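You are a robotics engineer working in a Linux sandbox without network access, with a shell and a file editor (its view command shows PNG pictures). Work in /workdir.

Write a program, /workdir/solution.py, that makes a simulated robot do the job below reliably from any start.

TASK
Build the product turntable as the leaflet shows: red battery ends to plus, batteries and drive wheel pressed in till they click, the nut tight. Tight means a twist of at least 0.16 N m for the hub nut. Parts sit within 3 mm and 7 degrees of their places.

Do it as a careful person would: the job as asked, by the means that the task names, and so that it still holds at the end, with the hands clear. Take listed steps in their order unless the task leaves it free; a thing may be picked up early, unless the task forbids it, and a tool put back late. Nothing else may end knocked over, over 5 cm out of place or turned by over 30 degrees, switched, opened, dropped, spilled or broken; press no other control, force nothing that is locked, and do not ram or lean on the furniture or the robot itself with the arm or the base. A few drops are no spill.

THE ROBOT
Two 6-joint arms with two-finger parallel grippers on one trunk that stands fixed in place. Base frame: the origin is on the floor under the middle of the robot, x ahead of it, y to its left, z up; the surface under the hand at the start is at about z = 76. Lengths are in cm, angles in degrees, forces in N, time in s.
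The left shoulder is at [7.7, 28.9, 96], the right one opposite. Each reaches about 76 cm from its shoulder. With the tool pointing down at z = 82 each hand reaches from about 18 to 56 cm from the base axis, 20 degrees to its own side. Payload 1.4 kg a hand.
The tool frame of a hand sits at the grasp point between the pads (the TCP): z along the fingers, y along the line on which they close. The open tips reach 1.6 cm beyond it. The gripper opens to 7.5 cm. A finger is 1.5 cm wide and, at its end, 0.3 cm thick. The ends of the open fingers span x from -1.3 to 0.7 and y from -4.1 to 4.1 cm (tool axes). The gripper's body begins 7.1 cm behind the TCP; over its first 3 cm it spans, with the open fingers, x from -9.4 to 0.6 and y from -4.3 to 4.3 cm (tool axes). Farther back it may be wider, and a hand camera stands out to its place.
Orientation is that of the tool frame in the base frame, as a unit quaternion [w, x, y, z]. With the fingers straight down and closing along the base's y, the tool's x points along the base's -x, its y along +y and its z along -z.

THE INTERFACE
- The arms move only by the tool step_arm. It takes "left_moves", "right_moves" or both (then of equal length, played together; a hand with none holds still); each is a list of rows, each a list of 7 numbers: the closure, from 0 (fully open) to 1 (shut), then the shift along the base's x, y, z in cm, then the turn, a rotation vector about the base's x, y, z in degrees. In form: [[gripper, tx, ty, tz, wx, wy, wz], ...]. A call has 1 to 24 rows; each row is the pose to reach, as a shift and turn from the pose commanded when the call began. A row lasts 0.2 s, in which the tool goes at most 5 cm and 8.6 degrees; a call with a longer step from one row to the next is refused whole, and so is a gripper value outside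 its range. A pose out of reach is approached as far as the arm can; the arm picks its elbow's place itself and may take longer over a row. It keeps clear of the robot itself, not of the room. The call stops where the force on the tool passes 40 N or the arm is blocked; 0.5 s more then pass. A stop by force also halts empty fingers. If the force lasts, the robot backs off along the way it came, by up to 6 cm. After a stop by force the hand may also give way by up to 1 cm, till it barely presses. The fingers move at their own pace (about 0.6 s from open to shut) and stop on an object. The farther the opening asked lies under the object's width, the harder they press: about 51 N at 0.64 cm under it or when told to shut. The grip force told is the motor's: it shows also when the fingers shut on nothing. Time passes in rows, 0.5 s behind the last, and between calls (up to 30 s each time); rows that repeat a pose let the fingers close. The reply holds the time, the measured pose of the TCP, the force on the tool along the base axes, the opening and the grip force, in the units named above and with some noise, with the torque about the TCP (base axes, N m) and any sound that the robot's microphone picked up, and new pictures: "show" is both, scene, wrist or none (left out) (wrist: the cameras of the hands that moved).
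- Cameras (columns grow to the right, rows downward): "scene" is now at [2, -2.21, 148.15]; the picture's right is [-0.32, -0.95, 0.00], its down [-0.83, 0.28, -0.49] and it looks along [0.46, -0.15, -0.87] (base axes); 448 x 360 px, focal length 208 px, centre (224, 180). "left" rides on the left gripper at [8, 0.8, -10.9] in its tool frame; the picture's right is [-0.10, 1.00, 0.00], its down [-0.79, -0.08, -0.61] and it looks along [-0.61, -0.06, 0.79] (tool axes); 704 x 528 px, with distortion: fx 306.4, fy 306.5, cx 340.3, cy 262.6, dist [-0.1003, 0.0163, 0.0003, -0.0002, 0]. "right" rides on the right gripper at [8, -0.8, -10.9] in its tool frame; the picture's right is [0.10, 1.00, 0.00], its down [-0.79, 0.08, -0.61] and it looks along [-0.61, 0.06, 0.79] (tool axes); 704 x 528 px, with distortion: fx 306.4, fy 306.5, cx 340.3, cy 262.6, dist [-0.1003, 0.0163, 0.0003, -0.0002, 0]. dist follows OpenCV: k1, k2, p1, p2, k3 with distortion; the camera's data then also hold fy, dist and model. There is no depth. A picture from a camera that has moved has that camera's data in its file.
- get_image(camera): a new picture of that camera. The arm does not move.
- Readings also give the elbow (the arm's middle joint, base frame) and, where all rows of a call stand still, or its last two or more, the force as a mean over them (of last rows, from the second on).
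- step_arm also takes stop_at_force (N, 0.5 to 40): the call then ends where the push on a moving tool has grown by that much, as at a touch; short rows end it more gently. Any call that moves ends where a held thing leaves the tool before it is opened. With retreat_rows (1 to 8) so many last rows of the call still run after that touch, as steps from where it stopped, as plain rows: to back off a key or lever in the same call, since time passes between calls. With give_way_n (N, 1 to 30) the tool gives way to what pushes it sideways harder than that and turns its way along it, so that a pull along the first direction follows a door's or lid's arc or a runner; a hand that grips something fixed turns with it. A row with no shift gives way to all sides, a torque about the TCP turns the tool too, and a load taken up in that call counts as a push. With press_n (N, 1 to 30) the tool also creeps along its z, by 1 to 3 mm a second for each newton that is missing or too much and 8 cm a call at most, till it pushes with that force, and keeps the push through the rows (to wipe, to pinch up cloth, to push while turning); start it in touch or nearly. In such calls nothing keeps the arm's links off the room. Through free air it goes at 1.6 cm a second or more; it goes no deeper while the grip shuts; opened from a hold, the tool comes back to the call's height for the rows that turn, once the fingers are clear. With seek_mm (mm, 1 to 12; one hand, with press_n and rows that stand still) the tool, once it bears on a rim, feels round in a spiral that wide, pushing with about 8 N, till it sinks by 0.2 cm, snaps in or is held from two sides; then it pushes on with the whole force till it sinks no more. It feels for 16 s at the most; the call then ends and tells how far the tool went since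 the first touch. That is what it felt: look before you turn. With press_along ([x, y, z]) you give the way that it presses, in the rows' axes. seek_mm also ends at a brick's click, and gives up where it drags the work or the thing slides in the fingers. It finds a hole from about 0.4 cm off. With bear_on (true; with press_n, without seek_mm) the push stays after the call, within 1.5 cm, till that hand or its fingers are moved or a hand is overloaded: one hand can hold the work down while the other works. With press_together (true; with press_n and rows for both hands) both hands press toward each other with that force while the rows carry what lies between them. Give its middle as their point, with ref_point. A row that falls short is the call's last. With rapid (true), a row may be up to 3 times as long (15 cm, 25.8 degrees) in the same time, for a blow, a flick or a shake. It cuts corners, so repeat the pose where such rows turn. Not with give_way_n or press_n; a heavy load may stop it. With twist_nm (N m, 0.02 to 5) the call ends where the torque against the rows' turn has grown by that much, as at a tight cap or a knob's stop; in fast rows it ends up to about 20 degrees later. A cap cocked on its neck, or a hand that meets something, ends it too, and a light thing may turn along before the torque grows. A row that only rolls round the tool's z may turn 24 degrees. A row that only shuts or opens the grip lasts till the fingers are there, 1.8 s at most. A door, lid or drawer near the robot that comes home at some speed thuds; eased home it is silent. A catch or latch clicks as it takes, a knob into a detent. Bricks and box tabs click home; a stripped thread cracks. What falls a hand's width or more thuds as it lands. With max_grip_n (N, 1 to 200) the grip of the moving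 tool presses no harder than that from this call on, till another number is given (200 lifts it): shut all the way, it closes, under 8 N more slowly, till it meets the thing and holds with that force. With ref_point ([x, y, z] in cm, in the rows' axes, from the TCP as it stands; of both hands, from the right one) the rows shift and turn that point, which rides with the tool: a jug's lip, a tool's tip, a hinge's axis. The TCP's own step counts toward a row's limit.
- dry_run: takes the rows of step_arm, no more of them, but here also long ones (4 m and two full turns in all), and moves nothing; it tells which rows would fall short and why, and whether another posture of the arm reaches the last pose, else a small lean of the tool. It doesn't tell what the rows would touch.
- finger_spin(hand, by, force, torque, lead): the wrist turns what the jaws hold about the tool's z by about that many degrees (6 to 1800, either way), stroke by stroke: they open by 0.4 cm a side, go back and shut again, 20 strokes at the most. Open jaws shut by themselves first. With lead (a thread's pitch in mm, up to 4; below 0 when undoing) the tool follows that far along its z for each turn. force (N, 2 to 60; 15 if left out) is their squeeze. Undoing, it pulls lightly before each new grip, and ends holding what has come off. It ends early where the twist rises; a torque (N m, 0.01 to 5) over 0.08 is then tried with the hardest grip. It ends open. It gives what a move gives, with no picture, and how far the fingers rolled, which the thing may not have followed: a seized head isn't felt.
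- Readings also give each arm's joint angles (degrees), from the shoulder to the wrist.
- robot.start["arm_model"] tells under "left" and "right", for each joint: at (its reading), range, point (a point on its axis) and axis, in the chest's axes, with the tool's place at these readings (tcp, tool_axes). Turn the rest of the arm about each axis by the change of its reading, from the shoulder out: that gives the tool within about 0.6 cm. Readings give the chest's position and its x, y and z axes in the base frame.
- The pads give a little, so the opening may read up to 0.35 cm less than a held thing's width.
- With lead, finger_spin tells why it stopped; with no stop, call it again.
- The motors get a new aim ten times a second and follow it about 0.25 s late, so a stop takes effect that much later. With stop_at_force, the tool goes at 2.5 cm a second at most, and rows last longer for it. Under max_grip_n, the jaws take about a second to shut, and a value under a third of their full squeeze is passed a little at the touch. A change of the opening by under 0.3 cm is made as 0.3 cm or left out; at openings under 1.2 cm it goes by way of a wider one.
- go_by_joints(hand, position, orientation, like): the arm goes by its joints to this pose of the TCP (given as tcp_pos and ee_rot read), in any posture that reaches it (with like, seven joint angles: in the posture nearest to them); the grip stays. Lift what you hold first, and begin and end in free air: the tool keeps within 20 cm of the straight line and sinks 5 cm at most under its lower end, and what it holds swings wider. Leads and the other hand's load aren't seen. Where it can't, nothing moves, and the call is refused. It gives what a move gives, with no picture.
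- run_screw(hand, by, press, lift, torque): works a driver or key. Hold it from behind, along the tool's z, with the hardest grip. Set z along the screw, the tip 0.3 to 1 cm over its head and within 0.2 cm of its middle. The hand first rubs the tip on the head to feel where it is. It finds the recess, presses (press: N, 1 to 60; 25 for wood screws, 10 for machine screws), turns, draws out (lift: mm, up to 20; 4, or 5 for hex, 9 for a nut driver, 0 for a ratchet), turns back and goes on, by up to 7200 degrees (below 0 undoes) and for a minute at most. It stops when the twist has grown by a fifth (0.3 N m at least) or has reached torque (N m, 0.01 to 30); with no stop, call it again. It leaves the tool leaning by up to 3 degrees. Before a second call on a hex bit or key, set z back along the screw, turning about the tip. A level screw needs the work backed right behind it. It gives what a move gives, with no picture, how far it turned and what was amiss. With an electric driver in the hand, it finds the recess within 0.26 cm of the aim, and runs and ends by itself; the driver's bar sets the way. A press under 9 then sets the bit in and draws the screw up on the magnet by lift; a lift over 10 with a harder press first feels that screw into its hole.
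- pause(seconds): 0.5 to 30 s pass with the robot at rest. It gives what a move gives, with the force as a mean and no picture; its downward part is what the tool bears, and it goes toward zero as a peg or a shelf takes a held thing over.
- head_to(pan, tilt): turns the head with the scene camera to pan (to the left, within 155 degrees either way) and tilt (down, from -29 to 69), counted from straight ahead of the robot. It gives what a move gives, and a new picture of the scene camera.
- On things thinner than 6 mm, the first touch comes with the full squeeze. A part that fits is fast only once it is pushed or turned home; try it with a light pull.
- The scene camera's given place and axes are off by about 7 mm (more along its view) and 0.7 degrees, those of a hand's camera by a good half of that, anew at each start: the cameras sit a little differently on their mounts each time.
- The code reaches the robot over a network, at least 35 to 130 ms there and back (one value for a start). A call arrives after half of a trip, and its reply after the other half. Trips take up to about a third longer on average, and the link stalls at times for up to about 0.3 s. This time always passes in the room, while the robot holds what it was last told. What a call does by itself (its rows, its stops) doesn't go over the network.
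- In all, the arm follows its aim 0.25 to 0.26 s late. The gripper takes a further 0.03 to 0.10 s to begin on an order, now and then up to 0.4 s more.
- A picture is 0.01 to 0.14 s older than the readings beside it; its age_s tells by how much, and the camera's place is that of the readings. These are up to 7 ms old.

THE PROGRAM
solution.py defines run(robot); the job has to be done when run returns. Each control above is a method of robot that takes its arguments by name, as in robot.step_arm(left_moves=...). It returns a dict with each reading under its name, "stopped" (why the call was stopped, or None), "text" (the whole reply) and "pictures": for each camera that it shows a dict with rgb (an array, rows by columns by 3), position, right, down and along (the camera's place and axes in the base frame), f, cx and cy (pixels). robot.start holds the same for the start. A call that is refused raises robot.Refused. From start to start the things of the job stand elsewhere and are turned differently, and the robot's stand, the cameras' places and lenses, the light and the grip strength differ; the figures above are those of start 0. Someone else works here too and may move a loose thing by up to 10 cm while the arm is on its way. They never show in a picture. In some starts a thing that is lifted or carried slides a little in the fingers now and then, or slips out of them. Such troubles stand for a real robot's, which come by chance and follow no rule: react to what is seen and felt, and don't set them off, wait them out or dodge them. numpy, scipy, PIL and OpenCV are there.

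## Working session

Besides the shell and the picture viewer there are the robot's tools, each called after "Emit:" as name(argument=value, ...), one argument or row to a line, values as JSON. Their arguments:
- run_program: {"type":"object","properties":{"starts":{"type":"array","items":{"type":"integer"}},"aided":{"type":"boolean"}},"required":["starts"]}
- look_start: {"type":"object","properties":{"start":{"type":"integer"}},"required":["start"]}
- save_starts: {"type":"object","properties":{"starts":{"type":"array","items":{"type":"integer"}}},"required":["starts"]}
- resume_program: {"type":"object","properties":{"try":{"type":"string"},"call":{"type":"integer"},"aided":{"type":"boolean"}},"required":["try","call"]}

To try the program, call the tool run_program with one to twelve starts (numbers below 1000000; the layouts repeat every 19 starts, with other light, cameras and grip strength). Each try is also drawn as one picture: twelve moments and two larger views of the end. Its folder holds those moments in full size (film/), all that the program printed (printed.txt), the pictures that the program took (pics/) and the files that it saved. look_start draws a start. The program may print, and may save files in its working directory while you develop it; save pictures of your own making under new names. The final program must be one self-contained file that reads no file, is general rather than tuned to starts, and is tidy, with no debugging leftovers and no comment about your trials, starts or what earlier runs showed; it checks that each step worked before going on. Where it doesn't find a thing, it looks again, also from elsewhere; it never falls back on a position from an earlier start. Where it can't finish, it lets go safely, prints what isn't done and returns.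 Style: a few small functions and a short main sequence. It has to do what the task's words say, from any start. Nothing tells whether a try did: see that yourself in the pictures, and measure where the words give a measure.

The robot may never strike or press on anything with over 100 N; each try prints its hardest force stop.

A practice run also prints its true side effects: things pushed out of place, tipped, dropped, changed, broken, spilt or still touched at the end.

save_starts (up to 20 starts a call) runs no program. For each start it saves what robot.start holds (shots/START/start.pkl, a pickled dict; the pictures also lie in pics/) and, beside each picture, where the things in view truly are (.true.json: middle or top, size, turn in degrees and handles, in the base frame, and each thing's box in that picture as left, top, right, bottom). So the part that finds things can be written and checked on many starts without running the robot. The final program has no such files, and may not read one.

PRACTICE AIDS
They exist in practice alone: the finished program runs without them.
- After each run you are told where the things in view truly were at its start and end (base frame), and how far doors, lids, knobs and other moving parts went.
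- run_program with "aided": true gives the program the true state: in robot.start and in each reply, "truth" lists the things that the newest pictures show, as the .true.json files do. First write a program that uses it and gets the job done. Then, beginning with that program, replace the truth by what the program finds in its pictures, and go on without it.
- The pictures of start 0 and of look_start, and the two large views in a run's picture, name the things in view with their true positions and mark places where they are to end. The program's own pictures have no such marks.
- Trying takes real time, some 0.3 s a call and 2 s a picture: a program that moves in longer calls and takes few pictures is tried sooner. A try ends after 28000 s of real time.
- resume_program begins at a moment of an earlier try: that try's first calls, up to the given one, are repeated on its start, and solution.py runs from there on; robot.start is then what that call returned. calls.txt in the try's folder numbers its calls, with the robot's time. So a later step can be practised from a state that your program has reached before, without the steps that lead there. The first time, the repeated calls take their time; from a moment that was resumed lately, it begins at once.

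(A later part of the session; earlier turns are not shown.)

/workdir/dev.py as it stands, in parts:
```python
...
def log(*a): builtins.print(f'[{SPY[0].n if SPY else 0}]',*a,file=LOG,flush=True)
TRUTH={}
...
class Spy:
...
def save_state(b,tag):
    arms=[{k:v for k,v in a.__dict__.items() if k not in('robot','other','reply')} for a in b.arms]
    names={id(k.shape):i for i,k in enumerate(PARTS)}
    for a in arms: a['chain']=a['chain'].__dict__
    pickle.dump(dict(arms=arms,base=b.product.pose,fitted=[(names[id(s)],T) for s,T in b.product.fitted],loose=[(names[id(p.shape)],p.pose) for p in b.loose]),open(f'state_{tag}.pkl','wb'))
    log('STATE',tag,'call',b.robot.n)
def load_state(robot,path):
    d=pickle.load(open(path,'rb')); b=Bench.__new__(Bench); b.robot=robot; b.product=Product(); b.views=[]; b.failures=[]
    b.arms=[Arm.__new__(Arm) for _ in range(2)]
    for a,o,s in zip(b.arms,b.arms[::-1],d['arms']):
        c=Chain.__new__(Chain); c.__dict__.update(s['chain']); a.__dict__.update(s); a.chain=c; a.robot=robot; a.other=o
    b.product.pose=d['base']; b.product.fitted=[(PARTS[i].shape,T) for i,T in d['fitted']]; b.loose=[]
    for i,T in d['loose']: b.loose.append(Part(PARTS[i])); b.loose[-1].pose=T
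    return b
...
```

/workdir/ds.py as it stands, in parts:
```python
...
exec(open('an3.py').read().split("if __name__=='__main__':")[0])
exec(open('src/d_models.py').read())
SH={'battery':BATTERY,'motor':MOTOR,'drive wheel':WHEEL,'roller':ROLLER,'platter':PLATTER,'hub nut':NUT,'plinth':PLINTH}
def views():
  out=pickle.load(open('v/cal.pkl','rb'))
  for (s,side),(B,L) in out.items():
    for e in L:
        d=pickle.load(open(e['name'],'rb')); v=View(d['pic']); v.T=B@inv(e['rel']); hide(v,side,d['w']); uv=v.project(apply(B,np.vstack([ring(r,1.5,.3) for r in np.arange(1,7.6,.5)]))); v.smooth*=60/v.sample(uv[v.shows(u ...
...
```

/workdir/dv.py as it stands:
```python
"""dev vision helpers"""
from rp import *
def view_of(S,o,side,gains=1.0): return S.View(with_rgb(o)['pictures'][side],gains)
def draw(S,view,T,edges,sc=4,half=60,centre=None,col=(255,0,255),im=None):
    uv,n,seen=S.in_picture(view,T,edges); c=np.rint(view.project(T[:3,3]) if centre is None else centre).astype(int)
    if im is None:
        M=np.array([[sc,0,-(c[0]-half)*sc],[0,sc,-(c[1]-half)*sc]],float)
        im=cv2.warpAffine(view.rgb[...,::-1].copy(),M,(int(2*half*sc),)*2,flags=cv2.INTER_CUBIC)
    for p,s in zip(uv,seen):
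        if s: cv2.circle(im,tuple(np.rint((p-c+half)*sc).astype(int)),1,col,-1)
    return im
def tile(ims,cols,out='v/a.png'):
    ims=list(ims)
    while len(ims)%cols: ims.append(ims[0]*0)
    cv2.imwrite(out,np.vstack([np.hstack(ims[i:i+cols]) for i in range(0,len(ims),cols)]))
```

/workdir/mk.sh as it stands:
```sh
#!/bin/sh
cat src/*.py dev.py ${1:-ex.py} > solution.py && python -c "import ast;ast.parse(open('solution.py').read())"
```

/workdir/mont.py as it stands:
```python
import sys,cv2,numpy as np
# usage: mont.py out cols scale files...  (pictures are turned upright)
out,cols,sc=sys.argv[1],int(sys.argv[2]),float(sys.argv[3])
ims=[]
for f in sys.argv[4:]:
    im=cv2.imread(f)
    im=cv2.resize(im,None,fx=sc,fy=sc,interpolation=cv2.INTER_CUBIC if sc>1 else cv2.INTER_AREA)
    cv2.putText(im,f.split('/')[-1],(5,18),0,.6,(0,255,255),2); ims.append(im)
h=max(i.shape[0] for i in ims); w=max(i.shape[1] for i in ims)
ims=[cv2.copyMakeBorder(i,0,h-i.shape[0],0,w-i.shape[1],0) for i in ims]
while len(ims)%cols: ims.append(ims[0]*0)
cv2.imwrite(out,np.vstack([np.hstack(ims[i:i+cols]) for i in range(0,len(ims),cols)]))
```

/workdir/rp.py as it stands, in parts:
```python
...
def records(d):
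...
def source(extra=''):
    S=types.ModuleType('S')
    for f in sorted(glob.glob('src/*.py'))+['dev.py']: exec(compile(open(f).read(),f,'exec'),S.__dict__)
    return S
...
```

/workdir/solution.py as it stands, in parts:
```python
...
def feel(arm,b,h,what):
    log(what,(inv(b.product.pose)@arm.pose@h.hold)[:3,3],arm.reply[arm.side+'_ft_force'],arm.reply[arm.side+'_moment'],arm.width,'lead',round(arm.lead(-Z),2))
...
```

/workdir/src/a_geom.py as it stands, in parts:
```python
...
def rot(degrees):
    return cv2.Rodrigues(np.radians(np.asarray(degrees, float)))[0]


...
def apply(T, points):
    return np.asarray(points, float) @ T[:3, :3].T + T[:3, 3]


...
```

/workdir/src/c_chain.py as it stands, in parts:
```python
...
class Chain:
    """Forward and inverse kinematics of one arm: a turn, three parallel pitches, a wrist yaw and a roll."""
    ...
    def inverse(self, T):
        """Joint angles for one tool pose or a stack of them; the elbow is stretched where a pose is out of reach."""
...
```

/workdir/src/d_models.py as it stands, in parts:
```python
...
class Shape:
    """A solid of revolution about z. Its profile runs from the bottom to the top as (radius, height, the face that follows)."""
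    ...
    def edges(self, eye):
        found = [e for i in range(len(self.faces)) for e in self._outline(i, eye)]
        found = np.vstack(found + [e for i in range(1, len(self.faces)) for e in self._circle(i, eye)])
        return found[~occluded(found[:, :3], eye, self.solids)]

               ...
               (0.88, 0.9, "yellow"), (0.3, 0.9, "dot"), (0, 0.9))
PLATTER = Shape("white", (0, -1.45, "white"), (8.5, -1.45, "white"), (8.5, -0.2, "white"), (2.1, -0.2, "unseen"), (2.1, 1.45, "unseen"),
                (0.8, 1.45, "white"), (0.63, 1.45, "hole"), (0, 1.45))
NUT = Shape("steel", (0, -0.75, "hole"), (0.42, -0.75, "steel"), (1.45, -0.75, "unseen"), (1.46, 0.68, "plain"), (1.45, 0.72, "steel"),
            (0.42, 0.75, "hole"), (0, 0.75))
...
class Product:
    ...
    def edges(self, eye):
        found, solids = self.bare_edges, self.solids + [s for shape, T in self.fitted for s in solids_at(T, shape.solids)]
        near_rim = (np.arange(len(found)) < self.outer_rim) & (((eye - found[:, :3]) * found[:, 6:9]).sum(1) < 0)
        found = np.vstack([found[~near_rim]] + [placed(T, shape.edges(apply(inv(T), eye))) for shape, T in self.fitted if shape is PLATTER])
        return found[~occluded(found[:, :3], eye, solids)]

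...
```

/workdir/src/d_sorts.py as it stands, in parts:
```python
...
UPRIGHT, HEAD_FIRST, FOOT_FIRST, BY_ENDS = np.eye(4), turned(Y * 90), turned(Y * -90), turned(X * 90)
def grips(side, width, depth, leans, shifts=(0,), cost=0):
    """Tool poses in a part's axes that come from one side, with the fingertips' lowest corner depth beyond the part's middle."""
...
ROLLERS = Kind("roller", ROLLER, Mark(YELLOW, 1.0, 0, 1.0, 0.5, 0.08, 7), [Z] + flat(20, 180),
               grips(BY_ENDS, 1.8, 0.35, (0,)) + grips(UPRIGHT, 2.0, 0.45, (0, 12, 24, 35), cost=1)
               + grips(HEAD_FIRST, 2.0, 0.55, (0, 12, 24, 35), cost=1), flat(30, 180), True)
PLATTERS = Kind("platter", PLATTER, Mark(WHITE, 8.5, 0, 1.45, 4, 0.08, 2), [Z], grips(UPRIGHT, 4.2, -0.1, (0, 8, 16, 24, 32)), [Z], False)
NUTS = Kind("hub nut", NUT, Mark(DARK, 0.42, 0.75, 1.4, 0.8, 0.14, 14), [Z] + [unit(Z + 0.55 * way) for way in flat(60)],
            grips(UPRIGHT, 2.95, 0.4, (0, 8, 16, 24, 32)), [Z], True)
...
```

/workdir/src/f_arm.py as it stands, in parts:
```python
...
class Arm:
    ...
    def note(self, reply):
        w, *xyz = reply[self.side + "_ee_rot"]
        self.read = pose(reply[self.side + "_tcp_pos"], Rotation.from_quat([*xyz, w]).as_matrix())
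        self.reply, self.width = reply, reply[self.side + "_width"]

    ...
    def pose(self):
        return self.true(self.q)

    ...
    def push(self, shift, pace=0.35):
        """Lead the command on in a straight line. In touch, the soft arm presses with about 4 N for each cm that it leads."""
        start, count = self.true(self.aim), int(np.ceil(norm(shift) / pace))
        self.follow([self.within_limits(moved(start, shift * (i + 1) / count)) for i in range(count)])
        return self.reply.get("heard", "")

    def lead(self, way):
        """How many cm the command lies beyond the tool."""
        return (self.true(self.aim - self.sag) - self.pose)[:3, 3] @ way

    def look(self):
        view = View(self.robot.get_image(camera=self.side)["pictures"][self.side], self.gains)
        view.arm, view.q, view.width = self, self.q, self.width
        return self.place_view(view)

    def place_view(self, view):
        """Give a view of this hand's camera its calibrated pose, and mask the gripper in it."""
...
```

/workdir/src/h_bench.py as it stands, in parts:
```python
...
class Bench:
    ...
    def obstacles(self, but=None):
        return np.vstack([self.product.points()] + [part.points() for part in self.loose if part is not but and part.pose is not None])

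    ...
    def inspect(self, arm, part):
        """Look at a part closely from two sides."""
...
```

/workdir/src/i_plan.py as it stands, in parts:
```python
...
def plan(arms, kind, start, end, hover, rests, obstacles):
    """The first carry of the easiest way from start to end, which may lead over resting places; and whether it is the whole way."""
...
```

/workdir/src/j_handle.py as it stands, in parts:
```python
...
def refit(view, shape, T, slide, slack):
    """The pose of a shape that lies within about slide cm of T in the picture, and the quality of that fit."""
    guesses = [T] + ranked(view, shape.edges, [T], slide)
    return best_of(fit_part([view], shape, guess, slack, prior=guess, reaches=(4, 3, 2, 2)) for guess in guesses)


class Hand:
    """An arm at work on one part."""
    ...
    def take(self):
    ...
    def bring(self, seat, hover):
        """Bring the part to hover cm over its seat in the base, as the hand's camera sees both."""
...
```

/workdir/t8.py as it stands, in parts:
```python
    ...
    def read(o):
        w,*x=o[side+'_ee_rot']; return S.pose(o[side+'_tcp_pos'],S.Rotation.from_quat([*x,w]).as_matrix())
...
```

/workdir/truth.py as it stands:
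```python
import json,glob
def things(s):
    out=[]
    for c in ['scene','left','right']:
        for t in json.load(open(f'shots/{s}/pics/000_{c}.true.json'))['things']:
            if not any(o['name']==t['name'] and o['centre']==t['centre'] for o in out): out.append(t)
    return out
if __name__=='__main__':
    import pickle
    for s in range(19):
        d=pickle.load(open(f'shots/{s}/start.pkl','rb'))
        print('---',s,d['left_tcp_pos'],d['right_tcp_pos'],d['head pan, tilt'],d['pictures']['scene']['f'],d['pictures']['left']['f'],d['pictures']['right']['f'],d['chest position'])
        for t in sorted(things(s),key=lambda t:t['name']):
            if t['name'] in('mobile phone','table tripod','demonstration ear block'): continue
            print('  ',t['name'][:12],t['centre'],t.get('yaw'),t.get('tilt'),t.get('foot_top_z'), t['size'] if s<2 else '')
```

View /workdir/v/a.png

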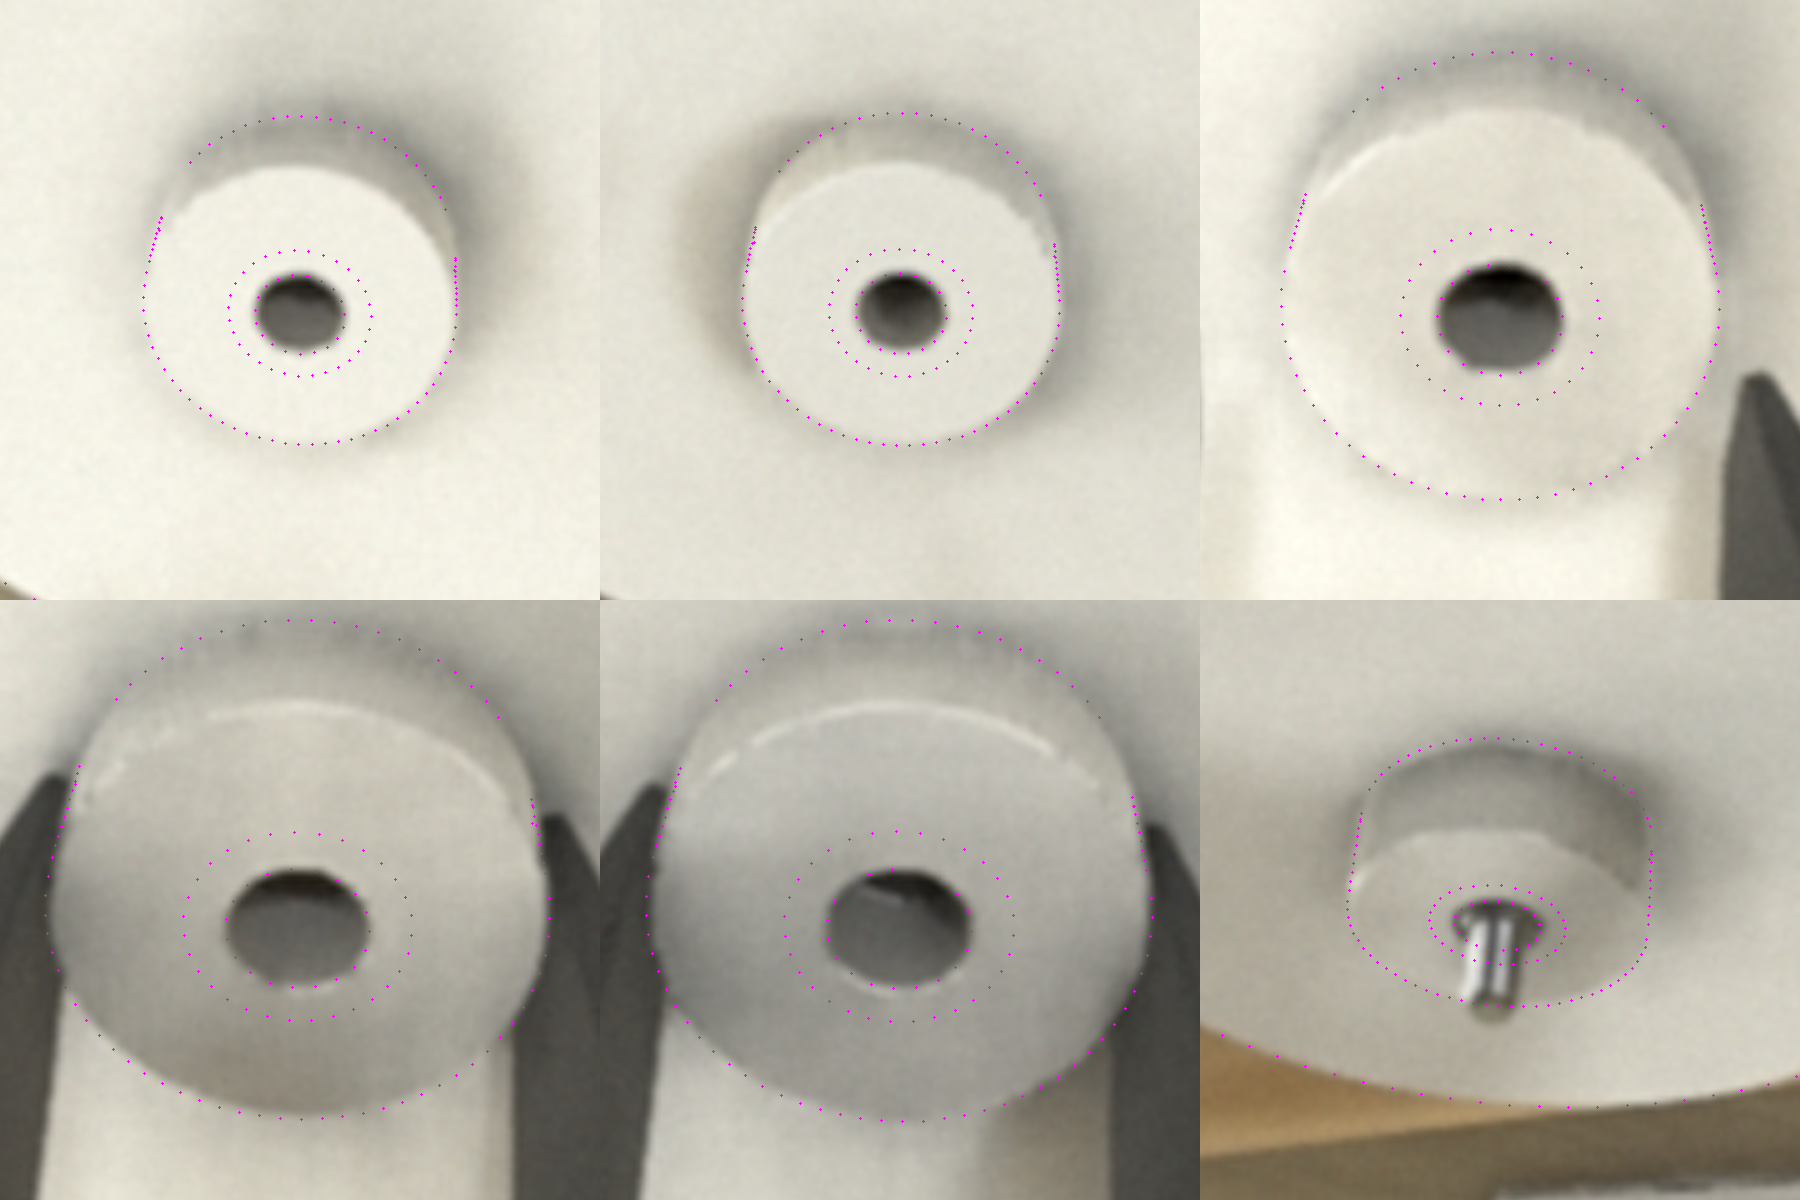

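```bash
cd /workdir && cat > t11.py <<'E'
from rp import *
rec=records(sys.argv[1]); names=sys.argv[2:]
for i,(k,a,o) in enumerate(rec):
    if o.get('truth'):
        print(i,k,[(t['name'][:6],t['centre'],t.get('yaw'),t.get('tilt')) for t in o['truth'] if any(t['name'].startswith(n) for n in names)])
E
python t11.py runs/018_start0 turnt platter; python - <<'E'
import sys; sys.path.insert(0,'/workdir')
from rp import *
rec=records('/workdir/runs/018_start0')
print([t for t in rec[2][2]['truth'] if t['name'].startswith('turnt')])
E
```

```text
0 start [('turnta', [40.9, -11.6, 80.7], -91.0, 0), ('platte', [37.9, -41.4, 78.2], 21.0, 0), ('turnta', [75.0, -2.2, 89.3], -96.0, 0)]
1 step_arm [('turnta', [40.9, -11.6, 80.7], -91.0, 0), ('platte', [37.9, -41.4, 78.2], 21.0, 0), ('turnta', [75.0, -2.2, 89.3], -96.0, 0)]
2 get_image [('turnta', [40.9, -11.6, 80.7], -91.0, 0), ('platte', [37.9, -41.4, 78.2], 21.0, 0), ('turnta', [75.0, -2.2, 89.3], -96.0, 0)]
3 step_arm [('turnta', [40.9, -11.6, 80.7], -91.0, 0), ('platte', [37.9, -41.4, 78.2], 21.0, 0)]
4 step_arm [('turnta', [40.9, -11.6, 80.7], -91.0, 0), ('platte', [37.9, -41.4, 78.2], 21.0, 0)]
5 get_image [('turnta', [40.9, -11.6, 80.7], -91.0, 0), ('platte', [37.9, -41.4, 78.2], 21.0, 0)]
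6 step_arm [('turnta', [40.9, -11.6, 80.7], -91.0, 0), ('platte', [37.9, -41.4, 78.2], 21.0, 0)]
7 get_image [('turnta', [40.9, -11.6, 80.7], -91.0, 0), ('platte', [37.9, -41.4, 78.2], 21.0, 0)]
8 step_arm [('turnta', [40.9, -11.6, 80.7], -91.0, 0), ('platte', [37.9, -41.4, 78.2], 21.0, 0)]
9 get_image [('turnta', [40.9, -11.6, 80.7], -91.0, 0), ('platte', [37.9, -41.4, 78.2], 21.0, 0)]
10 step_arm [('turnta', [40.9, -11.6, 80.7], -91.0, 0), ('platte', [37.9, -41.4, 78.2], 21.0, 0)]
11 step_arm [('turnta', [40.9, -11.6, 80.7], -91.0, 0), ('platte', [37.9, -41.4, 78.2], 21.0, 0)]
12 get_image [('turnta', [40.9, -11.6, 80.7], -91.0, 0), ('platte', [37.9, -41.4, 78.2], 21.0, 0)]
13 step_arm [('turnta', [40.9, -11.6, 80.7], -91.0, 0), ('platte', [37.9, -41.4, 78.2], 21.0, 0)]
14 get_image [('turnta', [40.9, -11.6, 80.7], -91.0, 0), ('platte', [37.9, -41.4, 78.2], 21.0, 0)]
15 step_arm [('turnta', [40.9, -11.6, 80.7], -91.0, 0), ('platte', [37.9, -41.5, 78.3], 21.0, 0)]
16 step_arm [('turnta', [40.9, -11.6, 80.7], -91.0, 0), ('platte', [37.9, -41.5, 81.3], 21.0, 0)]
17 get_image [('turnta', [40.9, -11.6, 80.7], -91.0, 0), ('platte', [37.9, -41.5, 81.3], 21.0, 0)]
18 step_arm [('turnta', [40.9, -11.6, 80.7], -91.0, 0), ('platte', [40.9, -12.0, 88.3], 44.0, 1), ('turnta', [75.0, -2.2, 89.3], -96.0, 0)]
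19 get_image [('turnta', [40.9, -11.6, 80.7], -91.0, 0), ('platte', [40.9, -12.0, 88.3], 44.0, 1), ('turnta', [75.0, -2.2, 89.3], -96.0, 0)]
20 step_arm [('turnta', [40.9, -11.6, 80.7], -91.0, 0), ('platte', [40.7, -11.8, 86.5], 43.0, 0), ('turnta', [75.0, -2.2, 89.3], -96.0, 0)]
21 step_arm [('turnta', [40.9, -11.6, 80.7], -91.0, 0), ('platte', [40.8, -11.3, 86.5], 44.0, 1), ('turnta', [75.0, -2.2, 89.3], -96.0, 0)]
22 step_arm [('turnta', [40.9, -11.6, 80.7], -91.0, 0), ('platte', [40.6, -11.4, 86.8], 44.0, 1), ('turnta', [75.0, -2.2, 89.3], -96.0, 0)]
23 step_arm [('turnta', [40.9, -11.6, 80.7], -91.0, 0), ('platte', [41.0, -11.3, 86.4], 43.0, 1), ('turnta', [75.0, -2.2, 89.3], -96.0, 0)]
24 step_arm [('turnta', [40.9, -11.6, 80.7], -91.0, 0), ('platte', [40.8, -11.3, 86.8], 43.0, 1), ('turnta', [75.0, -2.2, 89.3], -96.0, 0)]
25 step_arm [('turnta', [40.9, -11.6, 80.7], -91.0, 0), ('platte', [40.7, -11.5, 86.7], 43.0, 1), ('turnta', [75.0, -2.2, 89.3], -96.0, 0)]
26 step_arm [('turnta', [40.9, -11.6, 80.7], -91.0, 0), ('platte', [40.7, -11.5, 86.4], 43.0, 1), ('turnta', [75.0, -2.2, 89.3], -96.0, 0)]
27 step_arm [('turnta', [40.9, -11.6, 80.7], -91.0, 0), ('platte', [40.7, -11.3, 86.7], 43.0, 1), ('turnta', [75.0, -2.2, 89.3], -96.0, 0)]
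28 get_image [('turnta', [40.9, -11.6, 80.7], -91.0, 0), ('platte', [40.7, -11.3, 86.7], 43.0, 1), ('turnta', [75.0, -2.2, 89.3], -96.0, 0)]
29 step_arm [('turnta', [40.9, -11.6, 80.7], -91.0, 0), ('platte', [40.7, -11.5, 86.6], 44.0, 1), ('turnta', [75.0, -2.2, 89.3], -96.0, 0)]
30 step_arm [('turnta', [40.9, -11.6, 80.7], -91.0, 0), ('platte', [41.0, -11.5, 86.6], 43.0, 1), ('turnta', [75.0, -2.2, 89.3], -96.0, 0)]
31 step_arm [('turnta', [40.9, -11.6, 80.7], -91.0, 0), ('platte', [40.9, -11.3, 86.8], 43.0, 1), ('turnta', [75.0, -2.2, 89.3], -96.0, 0)]
32 step_arm [('turnta', [40.9, -11.6, 80.7], -91.0, 0), ('platte', [40.8, -11.4, 86.5], 43.0, 1), ('turnta', [75.0, -2.2, 89.3], -96.0, 0)]
33 get_image [('turnta', [40.9, -11.6, 80.7], -91.0, 0), ('platte', [40.8, -11.4, 86.5], 43.0, 1), ('turnta', [75.0, -2.2, 89.3], -96.0, 0)]
34 step_arm [('turnta', [40.9, -11.6, 80.7], -91.0, 0), ('platte', [40.8, -11.4, 85.8], 43.0, 1), ('turnta', [75.0, -2.2, 89.3], -96.0, 0)]
35 step_arm [('turnta', [40.9, -11.6, 80.7], -91.0, 0), ('platte', [40.8, -11.4, 85.4], 43.0, 1), ('turnta', [75.0, -2.2, 89.3], -96.0, 0)]
36 step_arm [('turnta', [40.9, -11.6, 80.7], -91.0, 0), ('platte', [40.8, -11.4, 84.5], 43.0, 1), ('turnta', [75.0, -2.2, 89.3], -96.0, 0)]
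37 step_arm [('turnta', [40.9, -11.6, 80.7], -91.0, 0), ('platte', [40.8, -11.3, 83.9], 43.0, 1), ('turnta', [75.0, -2.2, 89.3], -96.0, 0)]
38 step_arm [('turnta', [40.9, -11.6, 80.7], -91.0, 0), ('platte', [40.8, -11.3, 83.9], 43.0, 1), ('turnta', [75.0, -2.2, 89.3], -96.0, 0)]
39 step_arm [('turnta', [40.9, -11.6, 80.7], -91.0, 0), ('platte', [40.8, -11.3, 83.9], 43.0, 1), ('turnta', [75.0, -2.2, 89.3], -96.0, 0)]
40 step_arm [('turnta', [40.9, -11.6, 80.7], -91.0, 0), ('platte', [40.8, -11.3, 83.9], 43.0, 1), ('turnta', [75.0, -2.2, 89.3], -96.0, 0)]
41 get_image [('turnta', [40.9, -11.6, 80.7], -91.0, 0), ('platte', [40.8, -11.3, 83.9], 43.0, 1), ('turnta', [75.0, -2.2, 89.3], -96.0, 0)]
42 step_arm [('turnta', [40.9, -11.6, 80.7], -91.0, 0), ('platte', [40.8, -11.4, 83.8], 43.0, 3), ('turnta', [75.0, -2.2, 89.3], -96.0, 0)]
43 step_arm [('turnta', [40.9, -11.6, 80.7], -91.0, 0), ('platte', [40.9, -11.6, 81.7], 42.0, 0), ('turnta', [75.0, -2.2, 89.3], -96.0, 0)]
44 get_image [('turnta', [40.9, -11.6, 80.7], -91.0, 0), ('platte', [40.9, -11.6, 81.7], 42.0, 0), ('turnta', [75.0, -2.2, 89.3], -96.0, 0)]
45 step_arm [('turnta', [40.9, -11.6, 80.7], -91.0, 0), ('platte', [40.9, -11.6, 81.7], 42.0, 0), ('turnta', [75.0, -2.2, 89.3], -96.0, 0)]
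46 get_image [('turnta', [40.9, -11.6, 80.7], -91.0, 0), ('platte', [40.9, -11.6, 81.7], 42.0, 0), ('turnta', [75.0, -2.2, 89.3], -96.0, 0)]
47 step_arm [('turnta', [40.9, -11.6, 80.7], -91.0, 0), ('platte', [40.9, -11.6, 81.7], 42.0, 0), ('turnta', [75.0, -2.2, 89.3], -96.0, 0)]
48 get_image [('turnta', [40.9, -11.6, 80.7], -91.0, 0), ('platte', [40.9, -11.6, 81.7], 42.0, 0), ('turnta', [75.0, -2.2, 89.3], -96.0, 0)]
49 step_arm [('turnta', [40.9, -11.6, 80.7], -91.0, 0), ('platte', [40.9, -11.6, 81.7], 42.0, 0), ('turnta', [75.0, -2.2, 89.3], -96.0, 0)]
50 get_image [('turnta', [40.9, -11.6, 80.7], -91.0, 0), ('platte', [40.9, -11.6, 81.7], 42.0, 0), ('turnta', [75.0, -2.2, 89.3], -96.0, 0)]
51 step_arm [('turnta', [40.9, -11.6, 80.7], -91.0, 0), ('platte', [40.9, -11.6, 81.7], 42.0, 0), ('turnta', [75.0, -2.2, 89.3], -96.0, 0)]
52 get_image [('turnta', [40.9, -11.6, 80.7], -91.0, 0), ('platte', [40.9, -11.6, 81.7], 42.0, 0), ('turnta', [75.0, -2.2, 89.3], -96.0, 0)]
53 step_arm [('turnta', [40.9, -11.6, 80.7], -91.0, 0), ('platte', [40.9, -11.6, 81.7], 42.0, 0), ('turnta', [75.0, -2.2, 89.3], -96.0, 0)]
54 get_image [('turnta', [40.9, -11.6, 80.7], -91.0, 0), ('platte', [40.9, -11.6, 81.7], 42.0, 0), ('turnta', [75.0, -2.2, 89.3], -96.0, 0)]
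[{'name': 'turntable base', 'centre': [40.9, -11.6, 80.7], 'size': [17.0, 17.0, 7.9], 'yaw': -91.0, 'tilt': 0, 'foot_top_z': [76.8, 84.7]}, {'name': 'turntable leaflet', 'centre': [75.0, -2.2, 89.3], 'size': [42.0, 19.3, 26.5], 'yaw': -96.0, 'tilt': 0, 'foot_top_z': [76.0, 102.5]}]
```

```bash
cd /workdir && python - <<'E'
s=open('src/d_models.py').read()
a=s.index('PLATTER = Shape'); b=s.index('NUT = Shape')
s=s[:a]+'''PLATTER = Shape("white", (0, -1.45, "unseen"), (4.6, -1.45, "unseen"), (4.6, -0.43, "unseen"), (8.5, -0.43, "white"), (8.5, -0.03, "white"),
                (2.2, -0.03, "plain"), (2.2, 1.45, "plain"), (1.2, 1.45, "unseen"), (0.8, 1.45, "white"), (0.63, 1.45, "hole"), (0, 1.45))
'''+s[b:]
open('src/d_models.py','w').write(s)
s=open('src/d_sorts.py').read()
s=s.replace("grips(UPRIGHT, 4.2, -0.1,","grips(UPRIGHT, 4.4, -0.25,").replace("grips(BY_ENDS, 1.8, 0.35,","grips(BY_ENDS, 1.8, 0.25,")
open('src/d_sorts.py','w').write(s)
E
cat > ex.py <<'E'
def tr(): return [(t['name'][:4],t['centre'],t['yaw'],t['tilt']) for n in('turntable base','platter','hub nut') for t in TRUTH.get(n,[])]
def run(robot):
    b=load_state(Spy(robot),'/workdir/runs/018_start0/state_8.pkl')
    b.product.fitted[-1]=(PLATTER,pose(Z*4.9))
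    kind,seat,hover=NUTS,pose(Z*7.05),2.3
    part=[p for p in b.loose if p.kind is kind][0]
    carry,whole=plan(b.arms,kind,part.pose,b.product.pose@seat,hover,lambda:[],b.obstacles(part))
    b.inspect(carry.arm,part)
    carry,whole=plan([carry.arm],kind,part.pose,b.product.pose@seat,hover,lambda:[],b.obstacles(part))
    s=inv(b.product.pose)@carry.end
    h=Hand(b,part,carry); h.take(); h.bring(s,hover); arm=h.arm
    log(tr(),arm.q); save_state(b,'hover'); pickle.dump(h.hold,open('hold.pkl','wb'))
    down=-b.product.pose[:3,2]
    while arm.lead(down)<1.0:
        heard=arm.push(down*.4); feel(arm,b,h,'push'); log(tr())
    arm.look(); save_state(b,'on')
    for i in range(3):
        r=b.robot.finger_spin(hand=arm.side,by=360,force=15,lead=1.25); arm.note(r); feel(arm,b,h,'spun'); log(tr(),arm.q,{k:v for k,v in r.items() if not k.startswith(('left','right','chest','text','truth','head'))})
        arm.look(); log(tr())
E
./mk.sh
```

```text
(no output)
```

Emit:
resume_program(
  try="018_start0",
  call=328,
  aided=true,
)

```text
start 0: the program crashed; ended at 553 s after 18 calls; force stops 0; side effects: turn nut is still touched; picture: runs/019_start0/film.png
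truly, at the start (base frame, cm): turntable base middle [41.5, -11.7, 80.7], turned -91.0 degrees; roller middle [29.9, 8.8, 77.8], turned -118.0 degrees; roller middle [36.4, 0.4, 78.4], turned -101.0 degrees; roller middle [43.0, 1.8, 78.5], turned 127.0 degrees; motor middle [44.8, 13.9, 78.4], turned -25.0 degrees; platter middle [37.9, -41.4, 78.2], turned 21.0 degrees; plinth middle [54.5, -5.6, 78.9], turned 80.0 degrees; battery middle [55.4, -23.7, 77.5], turned 148.0 degrees; battery middle [55.0, -13.6, 77.5], turned 97.0 degrees; drive wheel middle [40.2, 10.5, 77.3], turned 69.0 degrees; hub nut middle [51.3, 13.8, 77.5], turned -80.0 degrees; ribbed parts board middle [42.6, 3.3, 77.2], turned -91.0 degrees; birch work board middle [43.4, -14.0, 76.4], turned -91.0 degrees; table tripod middle [60.1, -67.8, 94.2], turned -90.0 degrees; mobile phone middle [55.3, -75.5, 108.4], turned -112.0 degrees; demonstration ear block middle [56.5, 38.4, 78.1], turned -90.0 degrees
truly, at the end (base frame, cm): turntable base middle [40.9, -11.6, 80.7], turned -91.0 degrees; motor middle [40.8, -17.5, 79.2], turned -74.0 degrees; platter middle [40.9, -11.6, 81.7], turned 46.0 degrees; plinth middle [54.5, -5.6, 78.9], turned 80.0 degrees; hub nut middle [40.7, -11.4, 88.0], turned 16.0 degrees; birch work board middle [43.4, -14.0, 76.4], turned -91.0 degrees; ribbed parts board middle [42.6, 3.3, 77.2], turned -91.0 degrees; turntable leaflet middle [75.0, -2.2, 89.3], turned -96.0 degrees; table tripod middle [60.1, -67.8, 94.2], turned -90.0 degrees; mobile phone middle [55.3, -75.5, 108.4], turned -112.0 degrees
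truly, parts that move: right mouse button slides from 0 (shut) to 1 (open) mm: -0 at the start, -0 to -0 on the way, -0 at the end
Traceback (most recent call last):
  File "solution.py", line 1184, in run
    h=Hand(b,part,carry); h.take(); h.bring(s,hover); arm=h.arm
                                    ~~~~~~~^^^^^^^^^
  File "solution.py", line 1104, in bring
    self.bench.see_base(view)
    ~~~~~~~~~~~~~~~~~~~^^^^^^
  File "solution.py", line 975, in see_base
    raise Trouble("the base isn't where it was")
<run_path>.Trouble: the base isn't where it was
```

```bash
cd /workdir && cut -c1-220 runs/019_start0/log.txt; ls runs/019_start0/pics/*.png | tail -6 | xargs python mont.py v/m.png 3 0.75
```

```text
[0] plan hub nut to 1 arm left grip 6 0.18819089900037556 1.2060230266421397 total 7.394213925642515
[3] inspect hub nut 0.12633961729939128 [(array([50.6 , 15.35, 77.7 ]), array([ 0.04, -0.01,  1.  ]), 0.85)]
[5] inspect hub nut 0.12380193803636895 [(array([50.71, 15.48, 77.71]), array([-0.02, -0.  ,  1.  ]), 0.72), (array([50.53, 14.83, 78.32]), array([ 0.28, -0.44,  0.85]), np.float64(0.28))]
[5] fused [50.6  15.46 77.83] [ 0.02 -0.04  1.  ] 0.7752674075387614
[5] plan hub nut to 1 arm left grip 6 0.20854020814589147 1.2060230266421397 total 7.414563234788031
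[7] see_part 0.5981155882173625 [ 0.13 -0.01 -0.38] 0.42528378782200554
[10] see_part 0.8002872147042807 [-0.13 -0.24 -0.41] 1.6057315977890023
[12] see_part 0.7926928280432609 [-0.08  0.07 -0.17] 0.40749663395157565
[12] at part [ 0.   -0.02 -0.14  0.86 -1.7   0.5 ]
[13] width 2.87 2.95 50.3
[15] hold 0.6155354490288735 [-0.07 -0.02  0.05  0.06 -1.38 -0.  ] [-0.05 -0.02  1.46]
[18] hold 0.5344054696045005 [ 0.03  0.01 -0.01 -0.01 -0.44 -0.  ] [-0.08 -0.02  1.45]
[18] base 0.4469545398903694 [ 0.1   0.02  0.13 -0.48 -0.15  0.06]
```

View /workdir/v/m.png

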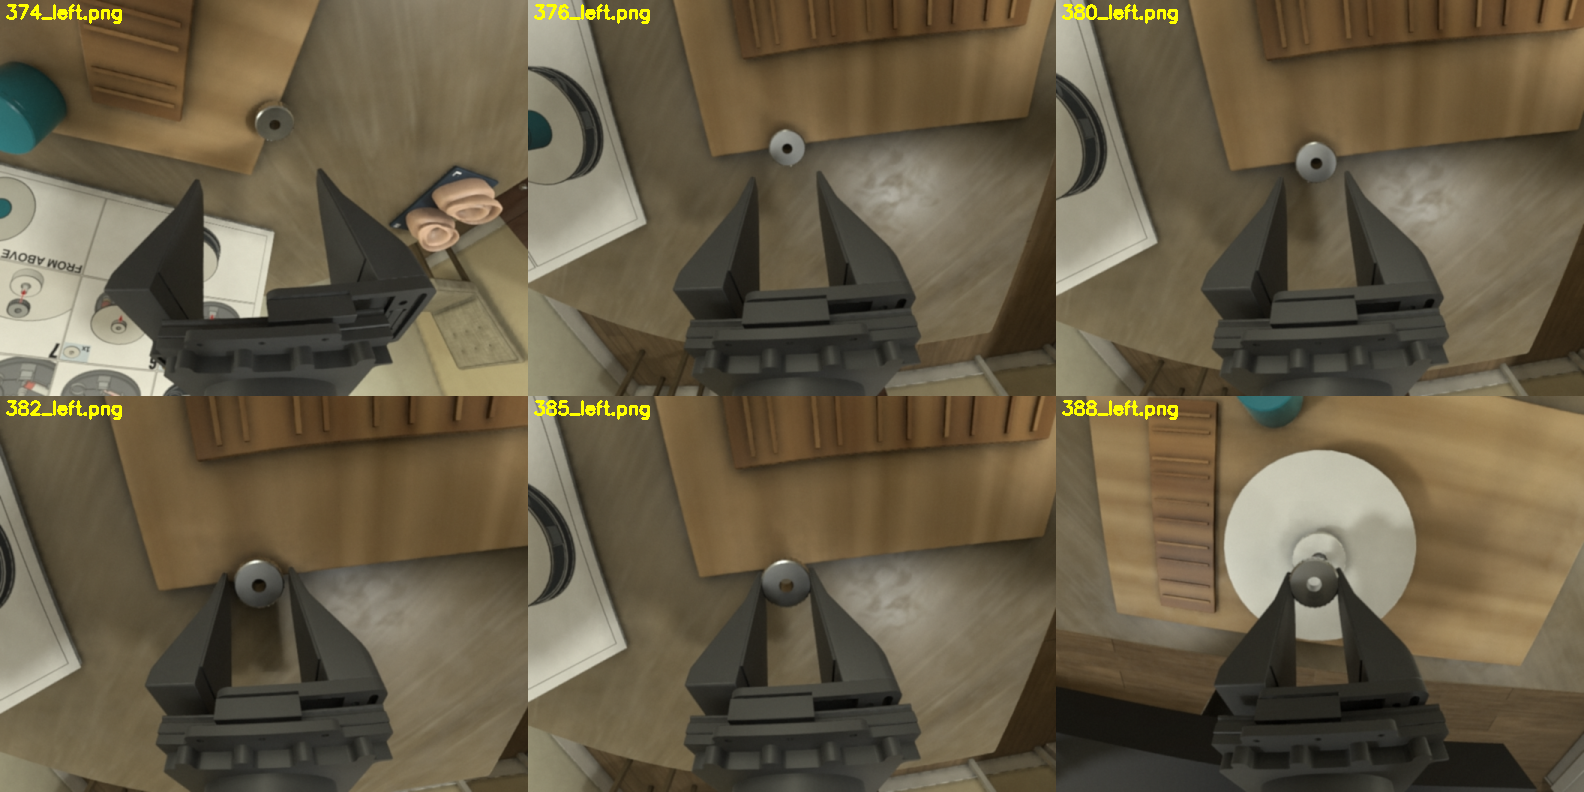

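```bash
cd /workdir && cat >> dv.py <<'E'
def run_views(S,d,state):
    """calibrated hand views of a recorded run"""
    rec=records(d); b=S.load_state(None,state); views=[]; truth=None
    for i,(k,a,o) in enumerate(rec):
        if 'left_tcp_pos' in o:
            for arm in b.arms: arm.note(o)
        if k=='get_image' and a['camera']!='scene':
            arm=b.arms[a['camera']=='right']; v=view_of(S,o,arm.side,arm.gains)
            v.q,v.width,v.arm=arm.q,arm.width,arm; arm.place_view(v); v.i=i; v.tool=arm.pose; v.truth=o.get('truth',[]); views.append(v)
    return b,views
def truth_of(v,name): return [np.array(t['centre']) for t in v.truth if t['name']==name]
E
cat > t12.py <<'E'
from dv import *
S=source(); b,views=run_views(S,'runs/019_start0','runs/018_start0/state_8.pkl')
ims=[]
for v in views:
    t=truth_of(v,'hub nut')[0]; g=S.pose([50.6,15.4,77.65]) if v.i<=12 else v.tool@S.pose([-.05,0,1.4],S.NUTS.grips[6].T[:3,:3].T)
    v.hidden[:]=0
    T,q=S.refit(v,S.NUT,g,1.0,[.3,.3,.3,2,2,2]); print(v.i,round(q,2),T[:3,3],T[:3,2],t,(np.linalg.inv(v.tool)@T)[:3,3],round(np.linalg.norm((T-v.T)[:3,3]),1))
    ims.append(draw(S,v,T,S.NUT.edges(S.apply(np.linalg.inv(T),v.T[:3,3])),5,45))
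tile(ims,4)
E
python t12.py
```

```text
3 0.84 [50.61 15.36 77.74] [ 0.02 -0.01  1.  ] [51.3 13.8 77.5] [ 2.48 -0.18  7.02] 18.3
5 0.73 [50.67 15.46 77.8 ] [-0.01 -0.    1.  ] [51.3 13.8 77.5] [2.12 1.43 6.93] 18.3
7 0.87 [50.75 15.51 76.99] [0.01 0.01 1.  ] [51.3 13.8 77.5] [-0.34  0.09  7.63] 19.9
10 0.83 [50.63 15.21 76.98] [0.   0.03 1.  ] [51.3 13.8 77.5] [-0.14  0.12  4.8 ] 17.2
12 0.67 [50.53 14.95 77.48] [0.01 0.02 1.  ] [51.3 13.8 77.5] [0.33 0.06 0.98] 13.7
15 0.68 [50.65 15.11 80.29] [ 0.03 -0.05  1.  ] [51.3 13.7 80.6] [ 0.02 -0.07  1.37] 14.2
18 0.53 [ 40.91 -10.39  88.23] [-0.01 -0.03  1.  ] [ 40.7 -11.4  88. ] [0.04 0.   1.32] 14.2
```

View /workdir/v/a.png

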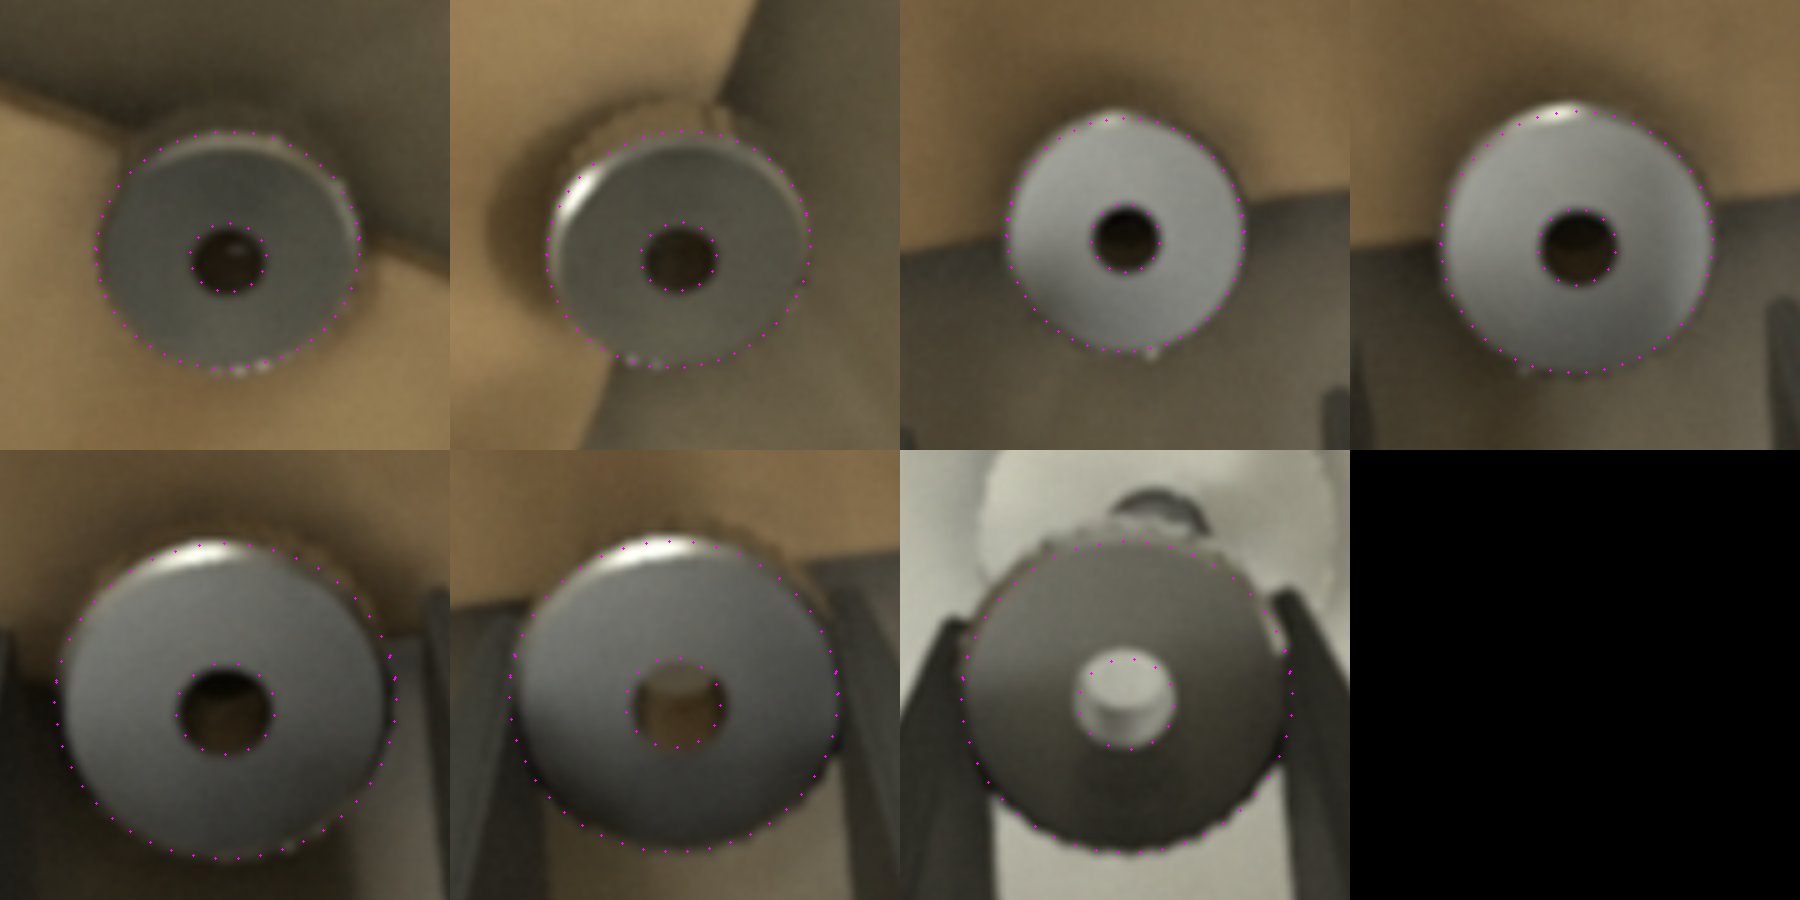

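```bash
cd /workdir && cat > t13.py <<'E'
from dv import *
from truth import things
S=source(); 
for s in range(19):
    d=pickle.load(open(f'shots/{s}/start.pkl','rb'))
    B=[t for t in things(s) if t['name']=='turntable base'][0]; p=np.array(B['centre'])+[0,0,-3.9+8.7+1.2]
    out=[]
    for side in('left','right'):
        c=S.Chain(d,side); q=c.inverse(S.pose(p,S.DOWN)); 
        qs=c.inverse(np.array([S.pose(p,S.rot(S.Z*y)@S.DOWN) for y in range(-180,180,15)]))
        out.append((side[0],round(np.linalg.norm((p-c.foot)[:2]),1),q[:4],round(float((c.limits[3,1]-qs[:,3]).max()),1),round(float((c.limits[3,1]-qs[:,3]).min()),1)))
    print(s,p,min(out,key=lambda o:o[1]))
print(c.limits, c.wrist_in_tool, c.axes_in_tool[5])
E
python t13.py
```

```text
0 [ 41.5 -11.7  86.7] ('r', np.float64(39.9), array([24.63, 40.72, 75.1 , 64.19]), 34.1, 23.1)
1 [30.7 -9.4 86.7] ('r', np.float64(32.2), array([ 35.27,  23.03, 103.03,  53.94]), 38.8, 33.2)
2 [40.5 -4.4 86.7] ('r', np.float64(43.0), array([33.36, 47.68, 63.02, 69.29]), 31.1, 16.9)
3 [ 41.8 -16.1  86.7] ('r', np.float64(38.4), array([19.09, 37.55, 80.43, 62.  ]), 35.4, 25.6)
4 [50.6  1.5 86.7] ('l', np.float64(52.9), array([30.19, 74.93, 13.77, 91.3 ]), 13.6, -4.7)
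5 [ 36.2 -13.2  86.7] ('r', np.float64(34.6), array([25.91, 28.73, 94.56, 56.71]), 37.9, 30.7)
6 [45.4 -1.7 86.7] ('r', np.float64(48.5), array([32.85, 73.63, 13.77, 92.6 ]), 23.5, -4.6)
7 [ 35.5 -11.8  86.7] ('r', np.float64(34.7), array([28.24, 28.74, 94.51, 56.75]), 37.8, 30.6)
8 [45.4 -7.4 86.7] ('r', np.float64(45.4), array([27.27, 56.71, 46.51, 76.76]), 28.2, 9.2)
9 [36.4 -0.7 86.7] ('r', np.float64(42.2), array([40.1 , 44.72, 68.2 , 67.08]), 31.9, 18.6)
10 [51.8  2.8 86.7] ('l', np.float64(53.3), array([28.46, 75.04, 13.75, 91.2 ]), 12.6, -4.6)
11 [35.3  2.2 86.7] ('l', np.float64(40.4), array([39.52, 40.26, 75.89, 63.85]), 33.7, 22.2)
12 [34.4 -8.7 86.7] ('r', np.float64(35.5), array([32.98, 29.99, 92.57, 57.44]), 37.3, 29.7)
13 [45.5 -1.8 86.7] ('r', np.float64(48.5), array([32.7 , 73.66, 13.76, 92.59]), 23.4, -4.6)
14 [40.2 -9.8 86.7] ('r', np.float64(39.7), array([27.61, 39.9 , 76.46, 63.64]), 34.3, 23.4)
15 [ 35.5 -11.8  86.7] ('r', np.float64(34.7), array([28.23, 28.77, 94.47, 56.76]), 37.8, 30.6)
16 [34.5  2.7 86.7] ('l', np.float64(39.5), array([39.68, 38.04, 79.66, 62.31]), 34.6, 23.9)
17 [50.5 -6.8 86.7] ('r', np.float64(50.2), array([25.39, 74.22, 13.78, 91.99]), 20.3, -4.7)
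18 [ 40.5 -11.8  86.7] ('r', np.float64(39.0), array([25.05, 38.51, 78.85, 62.64]), 34.9, 24.6)
[[-148.    173.  ]
 [ -88.    118.  ]
 [  27.77  175.  ]
 [ -88.     88.  ]
 [   2.    178.  ]
 [-118.    118.  ]] [ -4.4   -0.   -16.63] [-0. -0.  1.]
```

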